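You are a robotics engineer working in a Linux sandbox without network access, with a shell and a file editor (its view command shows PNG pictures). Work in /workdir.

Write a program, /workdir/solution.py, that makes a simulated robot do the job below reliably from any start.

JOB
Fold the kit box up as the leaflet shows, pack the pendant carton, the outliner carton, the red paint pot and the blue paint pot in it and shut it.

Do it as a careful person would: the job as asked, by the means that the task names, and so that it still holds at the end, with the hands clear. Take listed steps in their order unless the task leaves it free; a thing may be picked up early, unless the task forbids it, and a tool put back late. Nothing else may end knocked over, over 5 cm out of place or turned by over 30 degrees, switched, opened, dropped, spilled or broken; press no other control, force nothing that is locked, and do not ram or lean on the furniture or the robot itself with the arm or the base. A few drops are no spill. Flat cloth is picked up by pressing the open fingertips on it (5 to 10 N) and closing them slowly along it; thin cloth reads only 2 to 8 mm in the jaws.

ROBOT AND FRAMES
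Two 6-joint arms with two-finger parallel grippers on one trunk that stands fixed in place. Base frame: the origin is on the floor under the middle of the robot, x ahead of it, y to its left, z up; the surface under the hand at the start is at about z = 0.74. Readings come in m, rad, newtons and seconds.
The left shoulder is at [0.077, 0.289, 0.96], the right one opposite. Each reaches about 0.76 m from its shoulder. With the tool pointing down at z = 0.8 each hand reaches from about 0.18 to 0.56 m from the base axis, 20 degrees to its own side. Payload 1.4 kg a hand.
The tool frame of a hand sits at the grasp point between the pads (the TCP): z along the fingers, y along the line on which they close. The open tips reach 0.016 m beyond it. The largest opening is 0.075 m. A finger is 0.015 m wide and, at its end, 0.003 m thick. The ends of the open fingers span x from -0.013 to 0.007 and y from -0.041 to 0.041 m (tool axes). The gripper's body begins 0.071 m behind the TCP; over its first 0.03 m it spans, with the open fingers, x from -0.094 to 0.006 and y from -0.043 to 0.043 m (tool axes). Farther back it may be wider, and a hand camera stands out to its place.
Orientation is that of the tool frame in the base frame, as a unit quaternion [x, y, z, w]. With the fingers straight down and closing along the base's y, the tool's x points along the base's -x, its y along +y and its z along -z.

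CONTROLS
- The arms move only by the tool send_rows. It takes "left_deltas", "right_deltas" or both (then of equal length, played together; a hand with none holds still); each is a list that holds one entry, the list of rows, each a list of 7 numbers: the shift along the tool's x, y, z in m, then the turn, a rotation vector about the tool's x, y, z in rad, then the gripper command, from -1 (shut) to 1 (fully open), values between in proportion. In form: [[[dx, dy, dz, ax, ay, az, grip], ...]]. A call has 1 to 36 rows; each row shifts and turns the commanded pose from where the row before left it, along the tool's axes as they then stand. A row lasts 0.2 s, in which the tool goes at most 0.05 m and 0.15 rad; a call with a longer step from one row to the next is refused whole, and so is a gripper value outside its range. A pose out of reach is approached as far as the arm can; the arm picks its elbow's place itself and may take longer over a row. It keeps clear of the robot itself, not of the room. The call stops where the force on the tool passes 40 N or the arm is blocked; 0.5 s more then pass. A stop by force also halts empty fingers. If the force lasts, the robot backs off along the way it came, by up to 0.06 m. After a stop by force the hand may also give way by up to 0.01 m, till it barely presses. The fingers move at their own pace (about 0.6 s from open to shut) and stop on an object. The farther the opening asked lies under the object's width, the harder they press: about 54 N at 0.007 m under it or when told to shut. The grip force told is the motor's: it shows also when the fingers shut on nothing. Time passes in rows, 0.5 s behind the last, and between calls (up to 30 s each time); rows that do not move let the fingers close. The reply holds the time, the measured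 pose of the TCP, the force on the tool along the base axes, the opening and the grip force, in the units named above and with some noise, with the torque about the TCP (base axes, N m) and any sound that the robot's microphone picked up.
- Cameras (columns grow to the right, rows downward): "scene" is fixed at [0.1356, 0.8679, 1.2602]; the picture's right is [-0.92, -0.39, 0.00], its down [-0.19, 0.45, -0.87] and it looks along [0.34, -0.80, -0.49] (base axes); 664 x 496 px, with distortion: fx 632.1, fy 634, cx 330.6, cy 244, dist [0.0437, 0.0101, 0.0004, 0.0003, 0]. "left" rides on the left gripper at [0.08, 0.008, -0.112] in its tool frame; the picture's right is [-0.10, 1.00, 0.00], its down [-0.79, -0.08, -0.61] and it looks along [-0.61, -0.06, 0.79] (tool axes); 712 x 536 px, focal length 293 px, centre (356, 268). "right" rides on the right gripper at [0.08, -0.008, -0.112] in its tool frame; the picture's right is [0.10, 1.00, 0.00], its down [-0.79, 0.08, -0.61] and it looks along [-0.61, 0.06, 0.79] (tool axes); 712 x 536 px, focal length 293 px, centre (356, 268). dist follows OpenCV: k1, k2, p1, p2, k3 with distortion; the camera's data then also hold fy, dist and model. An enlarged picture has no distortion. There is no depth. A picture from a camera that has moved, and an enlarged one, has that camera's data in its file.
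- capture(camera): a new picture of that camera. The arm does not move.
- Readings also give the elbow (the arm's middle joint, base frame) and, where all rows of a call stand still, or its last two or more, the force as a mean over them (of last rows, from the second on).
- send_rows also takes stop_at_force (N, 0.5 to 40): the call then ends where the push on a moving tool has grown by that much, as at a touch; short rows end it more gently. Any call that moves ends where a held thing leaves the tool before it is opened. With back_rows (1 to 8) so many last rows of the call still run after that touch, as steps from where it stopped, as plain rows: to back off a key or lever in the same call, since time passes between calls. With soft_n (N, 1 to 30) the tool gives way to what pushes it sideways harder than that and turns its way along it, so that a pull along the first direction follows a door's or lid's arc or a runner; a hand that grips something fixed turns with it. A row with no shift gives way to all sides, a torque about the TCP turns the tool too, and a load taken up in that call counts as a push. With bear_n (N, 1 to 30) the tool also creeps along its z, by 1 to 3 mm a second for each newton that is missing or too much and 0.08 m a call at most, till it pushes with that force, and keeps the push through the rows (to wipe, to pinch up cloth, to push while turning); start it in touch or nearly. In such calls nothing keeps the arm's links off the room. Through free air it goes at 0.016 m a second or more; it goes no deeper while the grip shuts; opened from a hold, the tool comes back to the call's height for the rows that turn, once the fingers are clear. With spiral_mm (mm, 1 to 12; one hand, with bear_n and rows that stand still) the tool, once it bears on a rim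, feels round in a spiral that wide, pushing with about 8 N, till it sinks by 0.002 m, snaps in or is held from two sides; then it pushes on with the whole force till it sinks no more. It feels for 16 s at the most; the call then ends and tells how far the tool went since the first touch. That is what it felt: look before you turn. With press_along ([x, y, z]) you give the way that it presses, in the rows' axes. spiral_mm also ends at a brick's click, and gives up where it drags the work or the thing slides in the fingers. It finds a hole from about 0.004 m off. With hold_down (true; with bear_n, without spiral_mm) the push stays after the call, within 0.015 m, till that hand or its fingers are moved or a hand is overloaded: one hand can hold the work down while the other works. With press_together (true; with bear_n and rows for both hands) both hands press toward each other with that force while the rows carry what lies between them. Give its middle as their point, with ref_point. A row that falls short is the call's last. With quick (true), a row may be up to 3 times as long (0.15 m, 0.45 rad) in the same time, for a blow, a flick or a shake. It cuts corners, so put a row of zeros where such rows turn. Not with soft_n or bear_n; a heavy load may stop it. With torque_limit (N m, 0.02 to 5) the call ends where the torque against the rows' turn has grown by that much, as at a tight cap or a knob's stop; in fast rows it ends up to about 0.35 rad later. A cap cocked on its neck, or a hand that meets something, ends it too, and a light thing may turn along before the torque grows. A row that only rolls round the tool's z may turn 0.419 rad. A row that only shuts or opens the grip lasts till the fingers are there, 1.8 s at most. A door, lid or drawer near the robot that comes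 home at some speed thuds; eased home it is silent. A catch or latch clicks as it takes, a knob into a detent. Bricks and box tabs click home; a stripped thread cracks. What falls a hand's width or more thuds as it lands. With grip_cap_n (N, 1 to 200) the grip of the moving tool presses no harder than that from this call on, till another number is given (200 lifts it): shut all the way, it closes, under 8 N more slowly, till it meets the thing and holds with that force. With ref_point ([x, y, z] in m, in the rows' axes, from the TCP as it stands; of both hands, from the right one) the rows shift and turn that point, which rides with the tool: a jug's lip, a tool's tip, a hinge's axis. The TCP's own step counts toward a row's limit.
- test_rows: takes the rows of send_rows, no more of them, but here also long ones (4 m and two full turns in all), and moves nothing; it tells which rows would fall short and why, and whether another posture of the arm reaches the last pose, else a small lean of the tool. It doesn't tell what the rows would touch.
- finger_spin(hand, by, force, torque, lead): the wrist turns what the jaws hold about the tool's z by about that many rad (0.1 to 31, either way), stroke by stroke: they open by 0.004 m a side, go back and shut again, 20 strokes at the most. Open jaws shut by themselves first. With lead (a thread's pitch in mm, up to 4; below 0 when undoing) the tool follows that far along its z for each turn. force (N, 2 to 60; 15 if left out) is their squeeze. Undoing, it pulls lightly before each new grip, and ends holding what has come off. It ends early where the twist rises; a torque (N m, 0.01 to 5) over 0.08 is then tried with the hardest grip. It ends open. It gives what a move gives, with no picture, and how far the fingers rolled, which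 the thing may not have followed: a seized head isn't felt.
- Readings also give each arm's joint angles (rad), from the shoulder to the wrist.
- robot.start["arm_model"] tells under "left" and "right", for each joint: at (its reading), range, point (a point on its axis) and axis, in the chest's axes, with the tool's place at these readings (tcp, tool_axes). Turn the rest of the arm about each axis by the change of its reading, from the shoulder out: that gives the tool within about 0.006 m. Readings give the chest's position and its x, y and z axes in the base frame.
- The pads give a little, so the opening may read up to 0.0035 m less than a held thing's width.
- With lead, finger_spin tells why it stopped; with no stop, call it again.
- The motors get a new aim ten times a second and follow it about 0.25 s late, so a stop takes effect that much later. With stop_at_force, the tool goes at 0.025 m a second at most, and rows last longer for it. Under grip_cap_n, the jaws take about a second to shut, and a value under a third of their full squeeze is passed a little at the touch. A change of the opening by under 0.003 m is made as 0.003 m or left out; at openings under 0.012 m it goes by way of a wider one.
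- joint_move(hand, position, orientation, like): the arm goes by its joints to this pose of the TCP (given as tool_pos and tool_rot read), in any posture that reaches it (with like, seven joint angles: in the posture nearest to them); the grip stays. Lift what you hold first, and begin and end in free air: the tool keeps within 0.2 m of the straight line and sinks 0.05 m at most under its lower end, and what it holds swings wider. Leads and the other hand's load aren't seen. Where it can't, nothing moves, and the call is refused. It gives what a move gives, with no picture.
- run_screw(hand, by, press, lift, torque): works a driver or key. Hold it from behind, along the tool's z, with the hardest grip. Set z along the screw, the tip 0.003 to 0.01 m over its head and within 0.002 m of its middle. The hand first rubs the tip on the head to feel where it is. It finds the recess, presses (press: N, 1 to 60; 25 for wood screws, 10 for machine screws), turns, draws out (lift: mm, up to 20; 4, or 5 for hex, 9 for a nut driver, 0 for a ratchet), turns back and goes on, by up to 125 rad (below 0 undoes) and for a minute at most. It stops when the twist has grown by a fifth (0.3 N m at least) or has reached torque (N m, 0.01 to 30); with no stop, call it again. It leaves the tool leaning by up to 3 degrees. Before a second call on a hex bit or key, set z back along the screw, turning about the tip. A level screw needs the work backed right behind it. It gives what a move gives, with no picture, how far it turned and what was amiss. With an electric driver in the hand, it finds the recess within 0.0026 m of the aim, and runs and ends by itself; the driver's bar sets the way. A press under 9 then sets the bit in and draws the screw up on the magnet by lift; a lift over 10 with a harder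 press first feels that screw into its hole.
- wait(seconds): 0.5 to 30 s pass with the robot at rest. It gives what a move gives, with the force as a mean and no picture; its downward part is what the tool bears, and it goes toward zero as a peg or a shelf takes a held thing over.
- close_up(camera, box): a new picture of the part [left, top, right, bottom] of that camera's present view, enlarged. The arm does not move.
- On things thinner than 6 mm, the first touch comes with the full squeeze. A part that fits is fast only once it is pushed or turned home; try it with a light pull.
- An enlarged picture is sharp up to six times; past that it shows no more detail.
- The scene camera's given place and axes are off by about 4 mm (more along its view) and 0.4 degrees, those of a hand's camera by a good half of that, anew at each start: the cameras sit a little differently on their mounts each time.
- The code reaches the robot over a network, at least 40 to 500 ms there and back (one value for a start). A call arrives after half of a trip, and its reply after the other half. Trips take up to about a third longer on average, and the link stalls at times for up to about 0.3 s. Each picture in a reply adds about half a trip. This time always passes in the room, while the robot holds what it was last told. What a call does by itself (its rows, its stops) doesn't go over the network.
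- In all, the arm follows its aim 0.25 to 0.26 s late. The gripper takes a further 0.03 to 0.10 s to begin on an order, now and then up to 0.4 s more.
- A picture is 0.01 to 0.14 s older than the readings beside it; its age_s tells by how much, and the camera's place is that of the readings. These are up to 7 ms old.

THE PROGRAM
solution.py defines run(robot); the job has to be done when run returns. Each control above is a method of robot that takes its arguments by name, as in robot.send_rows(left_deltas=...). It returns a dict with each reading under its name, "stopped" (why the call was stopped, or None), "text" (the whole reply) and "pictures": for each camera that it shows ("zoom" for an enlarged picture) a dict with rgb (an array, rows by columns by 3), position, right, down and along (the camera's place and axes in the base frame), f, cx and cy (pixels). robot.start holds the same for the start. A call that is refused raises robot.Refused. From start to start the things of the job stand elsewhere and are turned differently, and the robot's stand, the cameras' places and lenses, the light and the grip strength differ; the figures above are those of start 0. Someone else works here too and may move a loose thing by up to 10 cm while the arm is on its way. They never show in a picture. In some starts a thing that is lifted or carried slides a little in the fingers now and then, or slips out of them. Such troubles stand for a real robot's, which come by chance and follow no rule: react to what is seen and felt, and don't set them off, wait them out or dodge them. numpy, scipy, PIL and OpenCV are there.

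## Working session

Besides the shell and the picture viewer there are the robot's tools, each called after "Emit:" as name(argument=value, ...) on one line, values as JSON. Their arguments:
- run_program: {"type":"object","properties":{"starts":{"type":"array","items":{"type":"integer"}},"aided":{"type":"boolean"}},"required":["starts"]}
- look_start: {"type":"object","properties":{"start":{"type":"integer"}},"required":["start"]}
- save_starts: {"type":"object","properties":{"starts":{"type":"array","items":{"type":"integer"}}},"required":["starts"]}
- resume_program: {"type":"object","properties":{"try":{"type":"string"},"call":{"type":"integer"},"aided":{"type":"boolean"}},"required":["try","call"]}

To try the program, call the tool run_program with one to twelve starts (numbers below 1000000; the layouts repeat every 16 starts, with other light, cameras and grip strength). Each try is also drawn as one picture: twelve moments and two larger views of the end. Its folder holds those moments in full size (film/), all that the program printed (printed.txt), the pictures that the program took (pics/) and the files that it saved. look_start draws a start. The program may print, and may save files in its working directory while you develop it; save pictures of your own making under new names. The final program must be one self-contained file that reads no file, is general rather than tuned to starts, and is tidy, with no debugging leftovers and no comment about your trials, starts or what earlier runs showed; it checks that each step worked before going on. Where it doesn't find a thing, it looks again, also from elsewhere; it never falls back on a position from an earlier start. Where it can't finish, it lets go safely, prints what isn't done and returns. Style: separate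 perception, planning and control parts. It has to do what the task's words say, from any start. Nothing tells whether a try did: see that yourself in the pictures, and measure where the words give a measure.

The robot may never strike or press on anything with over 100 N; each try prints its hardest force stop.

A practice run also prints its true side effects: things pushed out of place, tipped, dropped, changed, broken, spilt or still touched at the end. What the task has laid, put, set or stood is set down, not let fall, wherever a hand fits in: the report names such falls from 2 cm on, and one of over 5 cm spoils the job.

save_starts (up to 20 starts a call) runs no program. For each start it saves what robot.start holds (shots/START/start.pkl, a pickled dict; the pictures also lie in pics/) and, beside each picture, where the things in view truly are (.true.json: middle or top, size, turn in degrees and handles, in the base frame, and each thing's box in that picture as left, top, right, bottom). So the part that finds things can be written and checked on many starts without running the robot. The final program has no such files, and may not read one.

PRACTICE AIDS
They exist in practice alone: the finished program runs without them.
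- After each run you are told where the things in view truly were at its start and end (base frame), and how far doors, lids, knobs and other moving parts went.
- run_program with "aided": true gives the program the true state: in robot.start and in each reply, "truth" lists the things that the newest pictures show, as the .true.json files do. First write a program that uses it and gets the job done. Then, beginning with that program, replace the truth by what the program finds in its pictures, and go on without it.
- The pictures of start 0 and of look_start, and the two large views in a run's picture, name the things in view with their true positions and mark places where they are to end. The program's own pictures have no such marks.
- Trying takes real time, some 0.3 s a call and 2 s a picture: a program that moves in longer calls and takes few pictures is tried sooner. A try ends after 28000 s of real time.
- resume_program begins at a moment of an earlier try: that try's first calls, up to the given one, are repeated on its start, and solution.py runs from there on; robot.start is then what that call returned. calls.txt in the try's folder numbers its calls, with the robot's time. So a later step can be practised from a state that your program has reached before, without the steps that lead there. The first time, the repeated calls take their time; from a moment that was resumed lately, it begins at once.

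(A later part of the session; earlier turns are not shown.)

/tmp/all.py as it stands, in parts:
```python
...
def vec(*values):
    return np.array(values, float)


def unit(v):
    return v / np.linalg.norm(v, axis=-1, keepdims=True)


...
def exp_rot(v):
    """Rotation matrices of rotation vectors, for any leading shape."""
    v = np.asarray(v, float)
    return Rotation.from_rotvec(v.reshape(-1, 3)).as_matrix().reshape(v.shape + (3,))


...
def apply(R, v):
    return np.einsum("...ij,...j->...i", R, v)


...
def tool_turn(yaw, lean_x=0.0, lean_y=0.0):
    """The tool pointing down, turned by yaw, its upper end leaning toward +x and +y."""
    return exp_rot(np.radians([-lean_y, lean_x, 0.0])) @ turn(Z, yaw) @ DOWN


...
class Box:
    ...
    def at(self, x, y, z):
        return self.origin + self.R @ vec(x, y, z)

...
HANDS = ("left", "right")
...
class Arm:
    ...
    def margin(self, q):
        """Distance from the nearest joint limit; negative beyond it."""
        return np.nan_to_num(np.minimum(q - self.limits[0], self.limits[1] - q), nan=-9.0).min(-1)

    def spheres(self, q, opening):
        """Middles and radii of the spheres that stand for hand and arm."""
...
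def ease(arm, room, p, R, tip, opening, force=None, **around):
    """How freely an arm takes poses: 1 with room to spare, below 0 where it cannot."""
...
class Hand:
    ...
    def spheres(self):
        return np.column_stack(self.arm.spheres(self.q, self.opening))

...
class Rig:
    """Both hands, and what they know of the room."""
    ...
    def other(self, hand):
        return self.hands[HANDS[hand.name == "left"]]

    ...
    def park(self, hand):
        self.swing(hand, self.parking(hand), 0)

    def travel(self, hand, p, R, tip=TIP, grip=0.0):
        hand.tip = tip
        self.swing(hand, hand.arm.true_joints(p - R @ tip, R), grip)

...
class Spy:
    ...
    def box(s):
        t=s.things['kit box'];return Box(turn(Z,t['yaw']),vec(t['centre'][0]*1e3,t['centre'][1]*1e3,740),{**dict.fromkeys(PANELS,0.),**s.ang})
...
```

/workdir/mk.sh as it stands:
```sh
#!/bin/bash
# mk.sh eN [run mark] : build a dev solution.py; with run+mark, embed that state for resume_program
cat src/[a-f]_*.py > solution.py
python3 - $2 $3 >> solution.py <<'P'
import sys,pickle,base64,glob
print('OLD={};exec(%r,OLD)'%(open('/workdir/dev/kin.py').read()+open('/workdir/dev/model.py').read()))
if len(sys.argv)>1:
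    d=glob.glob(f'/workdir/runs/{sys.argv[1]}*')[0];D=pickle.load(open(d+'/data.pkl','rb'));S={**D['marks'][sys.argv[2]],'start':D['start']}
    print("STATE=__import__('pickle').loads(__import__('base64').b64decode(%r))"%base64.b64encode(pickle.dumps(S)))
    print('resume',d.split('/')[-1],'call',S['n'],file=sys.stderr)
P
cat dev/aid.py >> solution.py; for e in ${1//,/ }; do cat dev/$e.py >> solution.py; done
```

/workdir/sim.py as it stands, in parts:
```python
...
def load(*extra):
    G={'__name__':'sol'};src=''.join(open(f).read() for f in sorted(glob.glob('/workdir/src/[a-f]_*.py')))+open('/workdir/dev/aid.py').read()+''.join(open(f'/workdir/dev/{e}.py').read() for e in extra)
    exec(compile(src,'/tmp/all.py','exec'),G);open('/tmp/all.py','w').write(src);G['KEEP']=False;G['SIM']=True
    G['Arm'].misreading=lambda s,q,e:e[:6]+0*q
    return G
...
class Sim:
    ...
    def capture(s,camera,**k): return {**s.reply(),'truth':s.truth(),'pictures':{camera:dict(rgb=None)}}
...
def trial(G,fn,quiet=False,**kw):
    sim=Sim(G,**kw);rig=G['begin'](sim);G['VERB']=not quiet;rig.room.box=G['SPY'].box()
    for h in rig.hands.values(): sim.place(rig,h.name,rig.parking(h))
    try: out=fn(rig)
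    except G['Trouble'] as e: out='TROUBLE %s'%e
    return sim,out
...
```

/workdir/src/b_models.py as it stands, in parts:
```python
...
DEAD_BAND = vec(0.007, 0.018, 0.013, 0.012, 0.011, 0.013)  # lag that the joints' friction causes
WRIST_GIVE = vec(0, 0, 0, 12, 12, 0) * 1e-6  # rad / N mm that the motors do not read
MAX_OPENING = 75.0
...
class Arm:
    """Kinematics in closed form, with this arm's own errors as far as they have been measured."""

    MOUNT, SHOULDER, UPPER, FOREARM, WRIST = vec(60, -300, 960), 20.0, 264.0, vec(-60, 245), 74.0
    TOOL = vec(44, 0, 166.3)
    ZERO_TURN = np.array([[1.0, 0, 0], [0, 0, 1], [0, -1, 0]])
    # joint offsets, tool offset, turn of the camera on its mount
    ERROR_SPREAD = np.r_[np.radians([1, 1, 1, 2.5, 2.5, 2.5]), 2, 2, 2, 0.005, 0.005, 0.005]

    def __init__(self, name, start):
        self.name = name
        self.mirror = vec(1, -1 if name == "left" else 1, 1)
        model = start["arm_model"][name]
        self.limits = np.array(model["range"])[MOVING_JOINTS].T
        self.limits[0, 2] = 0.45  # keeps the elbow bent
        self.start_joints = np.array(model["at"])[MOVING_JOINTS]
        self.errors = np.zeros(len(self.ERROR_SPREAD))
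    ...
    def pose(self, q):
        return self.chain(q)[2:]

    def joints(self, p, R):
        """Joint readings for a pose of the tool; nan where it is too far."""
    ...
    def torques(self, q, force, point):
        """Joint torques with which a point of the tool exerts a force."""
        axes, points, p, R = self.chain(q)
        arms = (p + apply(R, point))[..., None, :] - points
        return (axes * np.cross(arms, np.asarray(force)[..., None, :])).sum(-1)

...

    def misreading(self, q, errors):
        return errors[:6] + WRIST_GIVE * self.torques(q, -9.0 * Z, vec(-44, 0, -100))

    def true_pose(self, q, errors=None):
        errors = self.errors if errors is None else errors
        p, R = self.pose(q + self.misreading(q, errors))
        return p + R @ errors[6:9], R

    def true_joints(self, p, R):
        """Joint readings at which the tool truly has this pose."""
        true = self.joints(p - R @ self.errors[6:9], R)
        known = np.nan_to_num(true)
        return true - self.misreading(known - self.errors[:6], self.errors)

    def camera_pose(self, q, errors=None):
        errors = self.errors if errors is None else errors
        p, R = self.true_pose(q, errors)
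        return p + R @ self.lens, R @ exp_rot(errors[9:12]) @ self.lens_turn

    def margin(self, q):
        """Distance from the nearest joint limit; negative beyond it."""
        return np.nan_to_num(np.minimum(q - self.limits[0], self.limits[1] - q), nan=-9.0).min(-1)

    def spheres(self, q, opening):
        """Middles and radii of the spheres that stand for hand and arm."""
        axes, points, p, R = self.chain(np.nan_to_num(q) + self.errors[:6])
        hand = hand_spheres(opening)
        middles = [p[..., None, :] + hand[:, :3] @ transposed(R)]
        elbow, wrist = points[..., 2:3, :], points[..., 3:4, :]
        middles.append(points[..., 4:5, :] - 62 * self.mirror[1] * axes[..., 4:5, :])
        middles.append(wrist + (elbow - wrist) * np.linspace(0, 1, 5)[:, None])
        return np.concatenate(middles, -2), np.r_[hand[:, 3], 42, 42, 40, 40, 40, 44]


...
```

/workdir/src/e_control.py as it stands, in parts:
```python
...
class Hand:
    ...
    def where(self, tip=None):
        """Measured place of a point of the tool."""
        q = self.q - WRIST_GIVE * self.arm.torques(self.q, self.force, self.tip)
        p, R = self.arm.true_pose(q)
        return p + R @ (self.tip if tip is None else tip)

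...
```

View /tmp/m.png

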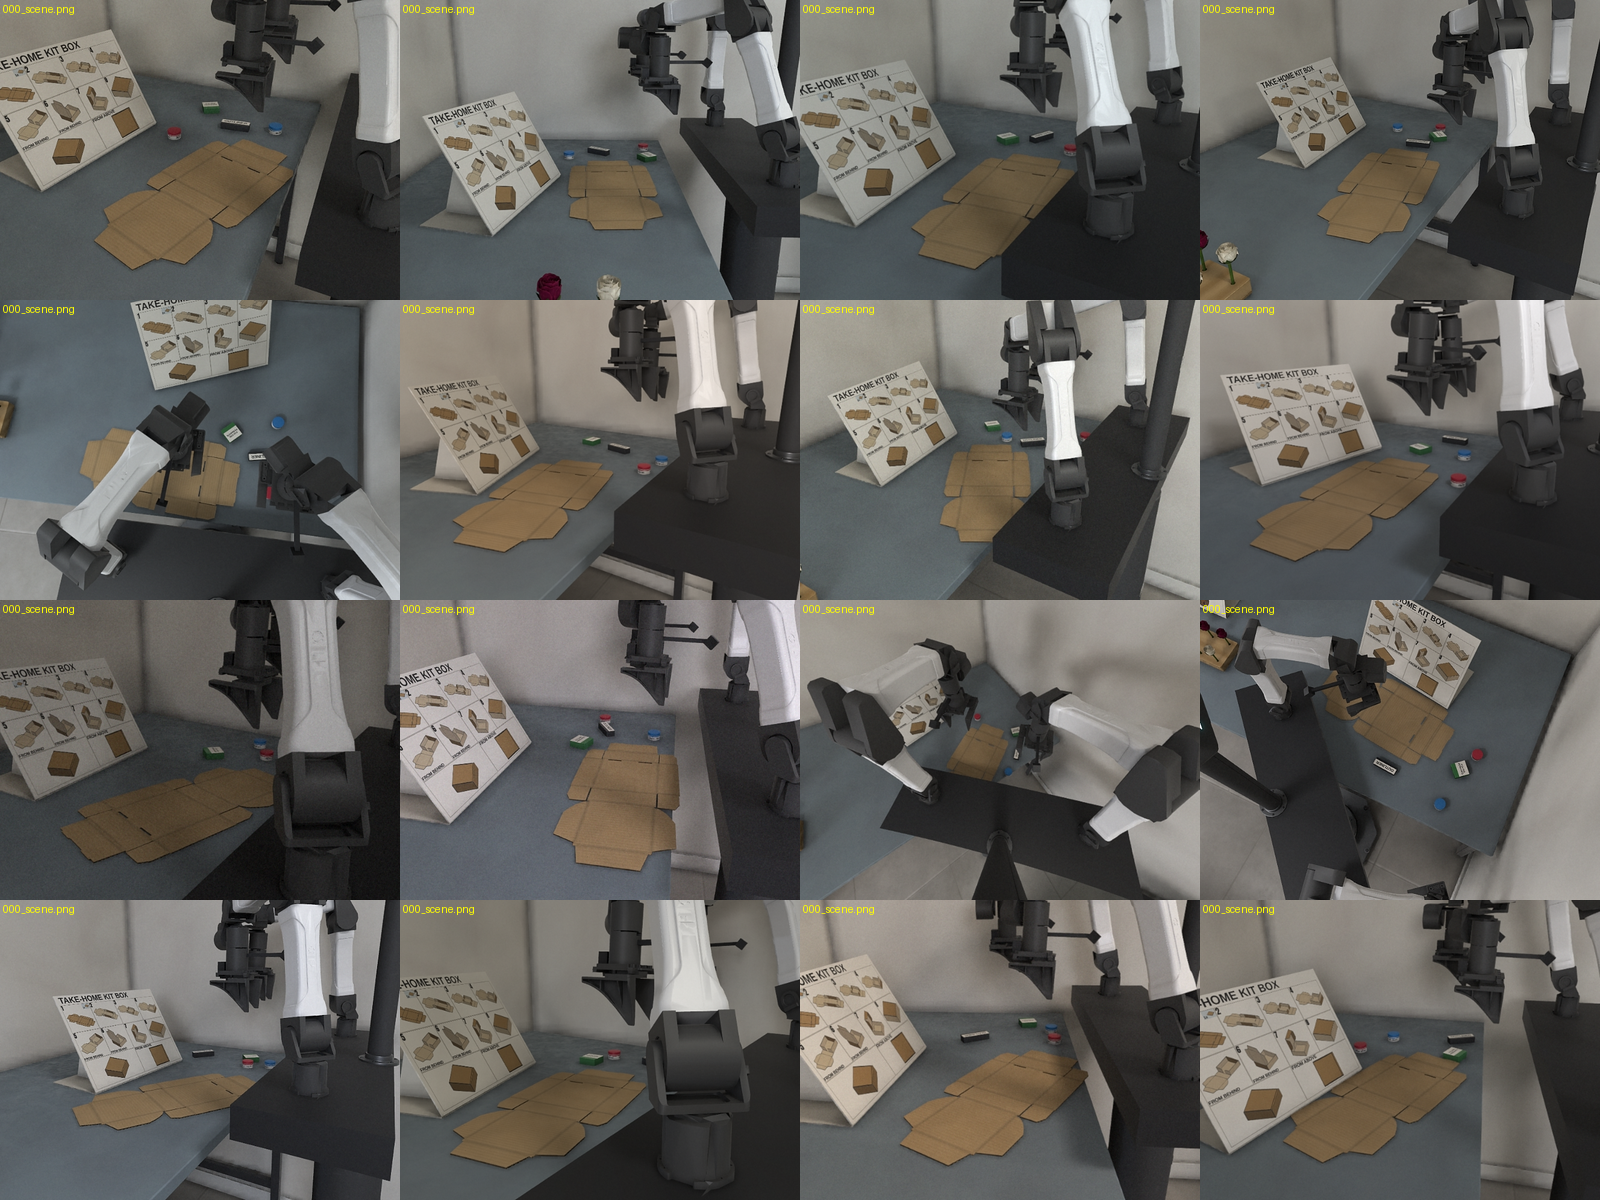

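```bash
cd /workdir && python3 - <<'E'
import re
s=open('src/b_models.py').read()
s=s.replace('''WRIST_GIVE = vec(0, 0, 0, 12, 12, 0) * 1e-6  # rad / N mm that the motors do not read''','''GIVE = vec(0.8, 0.8, 0.9, 7, 7, 5) * 1e-6  # rad / N mm that the motors do not read''')
s=s.replace('''    # joint offsets, tool offset, turn of the camera on its mount
    ERROR_SPREAD = np.r_[np.radians([1, 1, 1, 2.5, 2.5, 2.5]), 2, 2, 2, 0.005, 0.005, 0.005]
''','''    # The errors: lasting and posture-bound offsets of the joints, shift and droop of the mount,
    # shift and turn of the camera on the hand.
    LASTING, LOCAL, SHIFT, DROOP, LENS, LENS_TURN = (slice(a, b) for a, b in zip((0, 6, 12, 15, 16, 19), (6, 12, 15, 16, 19, 22)))
    ERROR_SPREAD = np.r_[np.radians([0.6, 0.8, 0.8, 2.5, 2.5, 2.5] + [0.22] * 6), [25] * 3, 0.012, [2.5] * 3, [0.005] * 3]
''')
a=s.index('    def misreading');b=s.index('    def margin')
s=s[:a]+'''    def misreading(self, q, errors):
        return errors[..., self.LASTING] + errors[..., self.LOCAL] + GIVE * self.torques(q, -14.0 * Z, vec(-44, 0, -100))

    def mounting(self, errors):
        """The turn and the shift that take the arm from where it is told to stand to where it stands."""
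        droop, mount = exp_rot(errors[..., self.DROOP] * Y), self.MOUNT * self.mirror
        return droop, mount - droop @ mount + errors[..., self.SHIFT]

    def true_pose(self, q, errors=None):
        errors = self.errors if errors is None else errors
        (p, R), (droop, shift) = self.pose(q + self.misreading(q, errors)), self.mounting(errors)
        return apply(droop, p) + shift, droop @ R

    def true_joints(self, p, R):
        """Joint readings at which the tool truly has this pose."""
        droop, shift = self.mounting(self.errors)
        true = self.joints((p - shift) @ droop, droop.T @ R)
        return true - self.misreading(np.nan_to_num(true) - self.errors[self.LASTING], self.errors)

    def lens_pose(self, errors):
        """The camera in the tool frame."""
        return self.lens + errors[..., self.LENS], exp_rot(errors[..., self.LENS_TURN]) @ self.lens_turn

    def camera_pose(self, q, errors=None):
        errors = self.errors if errors is None else errors
        (p, R), (lens, lens_turn) = self.true_pose(q, errors), self.lens_pose(errors)
        return p + apply(R, lens), R @ lens_turn

'''+s[b:]
s=s.replace('''np.nan_to_num(q) + self.errors[:6])''','''np.nan_to_num(q) + self.errors[self.LASTING])''')
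s=s.replace('''        return np.concatenate(middles, -2), np.r_[hand[:, 3], 42, 42, 40, 40, 40, 44]''','''        droop, shift = self.mounting(self.errors)
        return np.concatenate(middles, -2) @ droop.T + shift, np.r_[hand[:, 3], 42, 42, 40, 40, 40, 44]''')
open('src/b_models.py','w').write(s)
s=open('src/e_control.py').read().replace('WRIST_GIVE','GIVE');open('src/e_control.py','w').write(s)
E
cat > t/v1.py <<'E'
from s1 import *
def hulls(w):
    H=[]
    for sd in(1,-1):
        cs=lambda h,b,t:[(x,sd*(w/2+y),15.5-h) for x in(6,b) for y in(0,t)]
        H+=[cs(0,-7,3)+cs(25,-28,6),cs(25,-28,6)+cs(48,-52,14),cs(48,-52,14)+cs(74,-88,25)]
    bx=lambda x,y,z:list(itertools.product(x,y,z))
    H+=[bx((-94,6),(-w/2-25,w/2+25),(-56,-72)),bx((-94,6),(-50,50),(-70,-100)),bx((-75,-12),(-32,32),(-100,-170))]
    return H
ims=[]
for run,pick in(('040_start9',(0,19)),('039_start9',(0,)),('027_start9',(-1,))):
    D=pickle.load(open(f'/workdir/runs/{run}/data.pkl','rb'));S=[s for s in D['shots'] if s['cam']!='scene']
    for i,w in zip(pick,{'040_start9':(65,72),'039_start9':(0,),'027_start9':(56,)}[run]):
        s=S[i];a=Arm(s['cam'],D['start']);im=cv2.imdecode(s['pic']['rgb'],1)[...,::-1].copy()
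        for h in hulls(w):
            P=(np.array(h)-a.lens)@a.lens_turn;uv=P[:,:2]/np.maximum(P[:,2:],5)*s['pic']['f']+(356,268);cv2.polylines(im,[cv2.convexHull(np.int32(uv))],True,(0,255,0))
        ims.append(im)
cv2.imwrite('/tmp/m.png',np.vstack([np.hstack(ims[:2]),np.hstack(ims[2:])]))
print({k:(v if np.size(v)<10 else 0) for k,v in D['start']['pictures']['left'].items()},D['start']['pictures']['scene'].keys())
E
cd t && python3 v1.py
```

```text
{'position': array([0.2, 0. , 1.1]), 'right': array([ 0.1,  1. , -0. ]), 'down': array([ 0.8, -0.1,  0.6]), 'along': array([ 0.6, -0.1, -0.8]), 'f': 293.3, 'cx': 356.0, 'cy': 268.0, 'age_s': 0.042} dict_keys(['position', 'right', 'down', 'along', 'f', 'cx', 'cy', 'fy', 'dist', 'model', 'age_s'])
```

View /tmp/m.png

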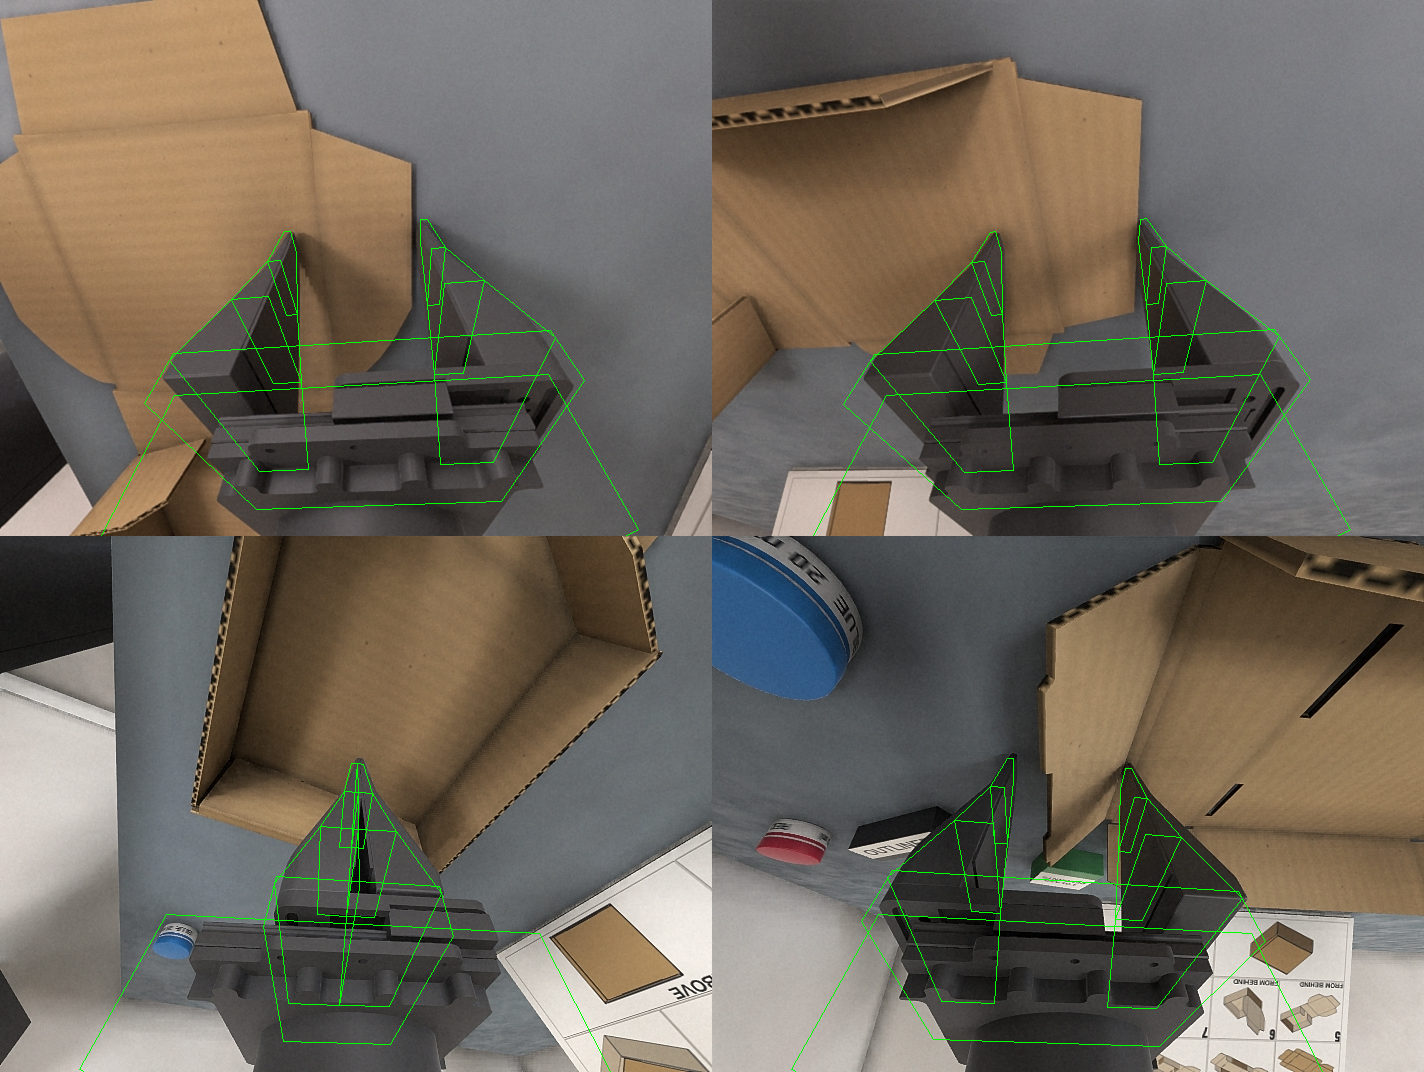

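```bash
cd /workdir && cat > t/v2.py <<'E'
from s1 import *
from v1 import hulls
S=[(320,110,1040,-90,0,0),(310,290,1040,55,0,0),(370,320,1050,40,-18,-18),(420,180,1050,-10,-25,0)]
gx,gy=np.meshgrid(np.arange(900,50,-4.),np.arange(700,-700,-4.),indexing='ij');P=np.stack([gx,gy,740+0*gx],-1);tot=np.zeros(gx.shape);ims=[]
for h in HANDS:
    a=A[h];sg=1 if h=='left' else -1;m=np.zeros((536,712),np.uint8)
    for H in hulls(0):
        Q=(np.array(H)-a.lens)@a.lens_turn;cv2.fillConvexPoly(m,cv2.convexHull(np.int32(Q[:,:2]/np.maximum(Q[:,2:],5)*293+(356,268))),1)
    for x,y,z,yaw,lx,ly in S:
        q=a.true_joints(vec(x,sg*y,z),tool_turn(sg*yaw,lx,sg*ly));c,C=a.camera_pose(q);M,r=a.spheres(q,0);print(h,q.round(2),a.margin(q).round(2),c.round(),'ymax',(abs(M[:,1])+r).max().round(),'xmax',(M[:,0]+r).max().round())
        Q=(P-c)@C;uv=(Q[...,:2]/np.maximum(Q[...,2:],1)*293+(356,268)).astype(np.float32);v=cv2.remap(1-m,uv[...,0],uv[...,1],0)*(np.linalg.norm(P-c,axis=-1)<700);tot+=v
        if h=='left': ims.append(v*255)
ims+=[np.minimum(tot*50,255),(tot>0)*255]
for im in ims: im[::25]=128;im[:,::25]=128
cv2.imwrite('/tmp/m.png',np.vstack([np.hstack(ims[:3]),np.hstack(ims[3:])]).astype(np.uint8))
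E
cd t && python3 v2.py | tail -8
```

```text
left [ 0.7  0.3  1.2  1.6  1.6 -0.8] -0.08 [ 327.  188. 1153.] ymax 272.0 xmax 408.0
left [-0.1  0.   1.5  1.6  1.6  0.9] -0.02 [ 259.  230. 1153.] ymax 389.0 xmax 439.0
left [0.  0.  1.5 1.3 1.9 0.7] 0.26 [ 277.  247. 1119.] ymax 379.0 xmax 451.0
left [0.4 0.2 1.3 1.2 1.7 0.2] 0.33 [ 304.  201. 1120.] ymax 315.0 xmax 486.0
right [ 0.7  0.3  1.2  1.6  1.6 -0.8] -0.08 [ 328. -189. 1152.] ymax 272.0 xmax 408.0
right [-0.1  0.   1.5  1.6  1.6  0.9] -0.02 [ 258. -230. 1152.] ymax 389.0 xmax 439.0
right [0.  0.  1.5 1.3 1.9 0.7] 0.26 [ 275. -247. 1118.] ymax 379.0 xmax 451.0
right [0.4 0.2 1.3 1.2 1.7 0.2] 0.33 [ 303. -202. 1119.] ymax 315.0 xmax 486.0
```

View /tmp/m.png

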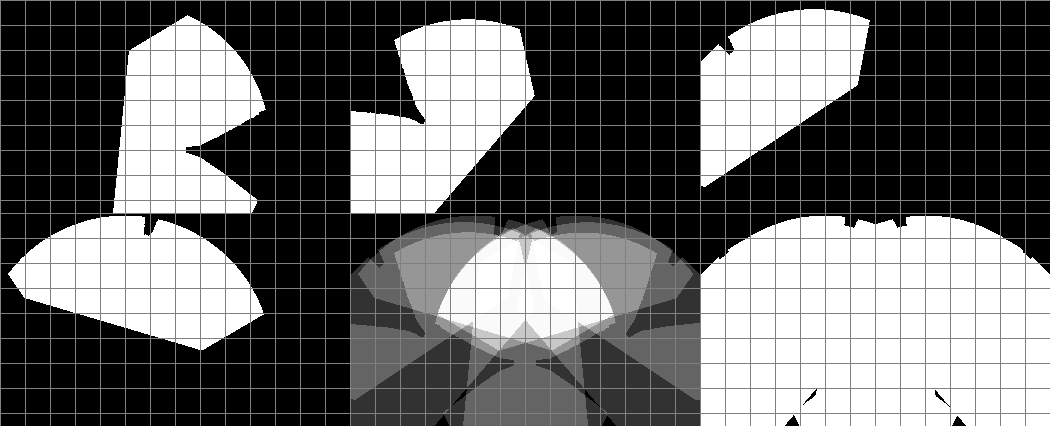

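```bash
cd /workdir && cat > dev/e24.py <<'E'
SURVEY=[(330,110,1000,-90,-8,0),(420,180,1050,-10,-25,0),(370,310,1050,40,-18,-18),(320,290,1000,55,-8,0)]
def main(rig):
    B=rig.room.box=SPY.box();rng=np.random.default_rng(1);Rig.PARK=[vec(250,330,930)]
    def shot(h,tag): SPY.capture(camera=h.name);SPY.shots[-1].update(tag=tag,w=h.opening,ws={n:x.opening for n,x in rig.hands.items()})
    rig.park(rig.hands['right'])
    for name in HANDS:
        h=rig.hands[name];sg=1 if name=='left' else -1
        for x,y,z,yaw,lx,ly in SURVEY: rig.travel(h,vec(x,sg*y,z),tool_turn(sg*yaw,lx,sg*ly),0*X);shot(h,'survey')
        S=rig.other(h).spheres()
        for yaw,lx,ly in[(30,0,10),(-40,-15,15),(-100,10,10)]:
            R=tool_turn(sg*yaw,lx,sg*ly);C=R@h.arm.lens_turn;P=np.array([B.at(x,y,0)-C@unit(vec(0,-.25,1))*290-R@h.arm.lens for x,y in[(0,0),(0,100),(0,-80),(-60,0),(60,0),(0,200)]])
            e=ease(h.arm,rig.room,P,np.array([R]*len(P)),0*X,75,others=S,working=False)-.05*np.arange(len(P))-9*(P[:,0]>470)
            if e.max()>.2: rig.travel(h,P[e.argmax()],R,0*X,75);shot(h,'cal')
        rig.park(h)
    SPY.capture(camera='scene');SPY.shots[-1]['tag']='scene'
    print('\n'*40)
E
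./mk.sh e24 && python3 - <<'E'
import sys;sys.path.insert(0,'/workdir')
from sim import *
G=load('e24');sim,out=trial(G,G['main']);print(out,len(G['SPY'].shots),sim.d.time)
E
```

```text
None 15 48.299999999978134
```

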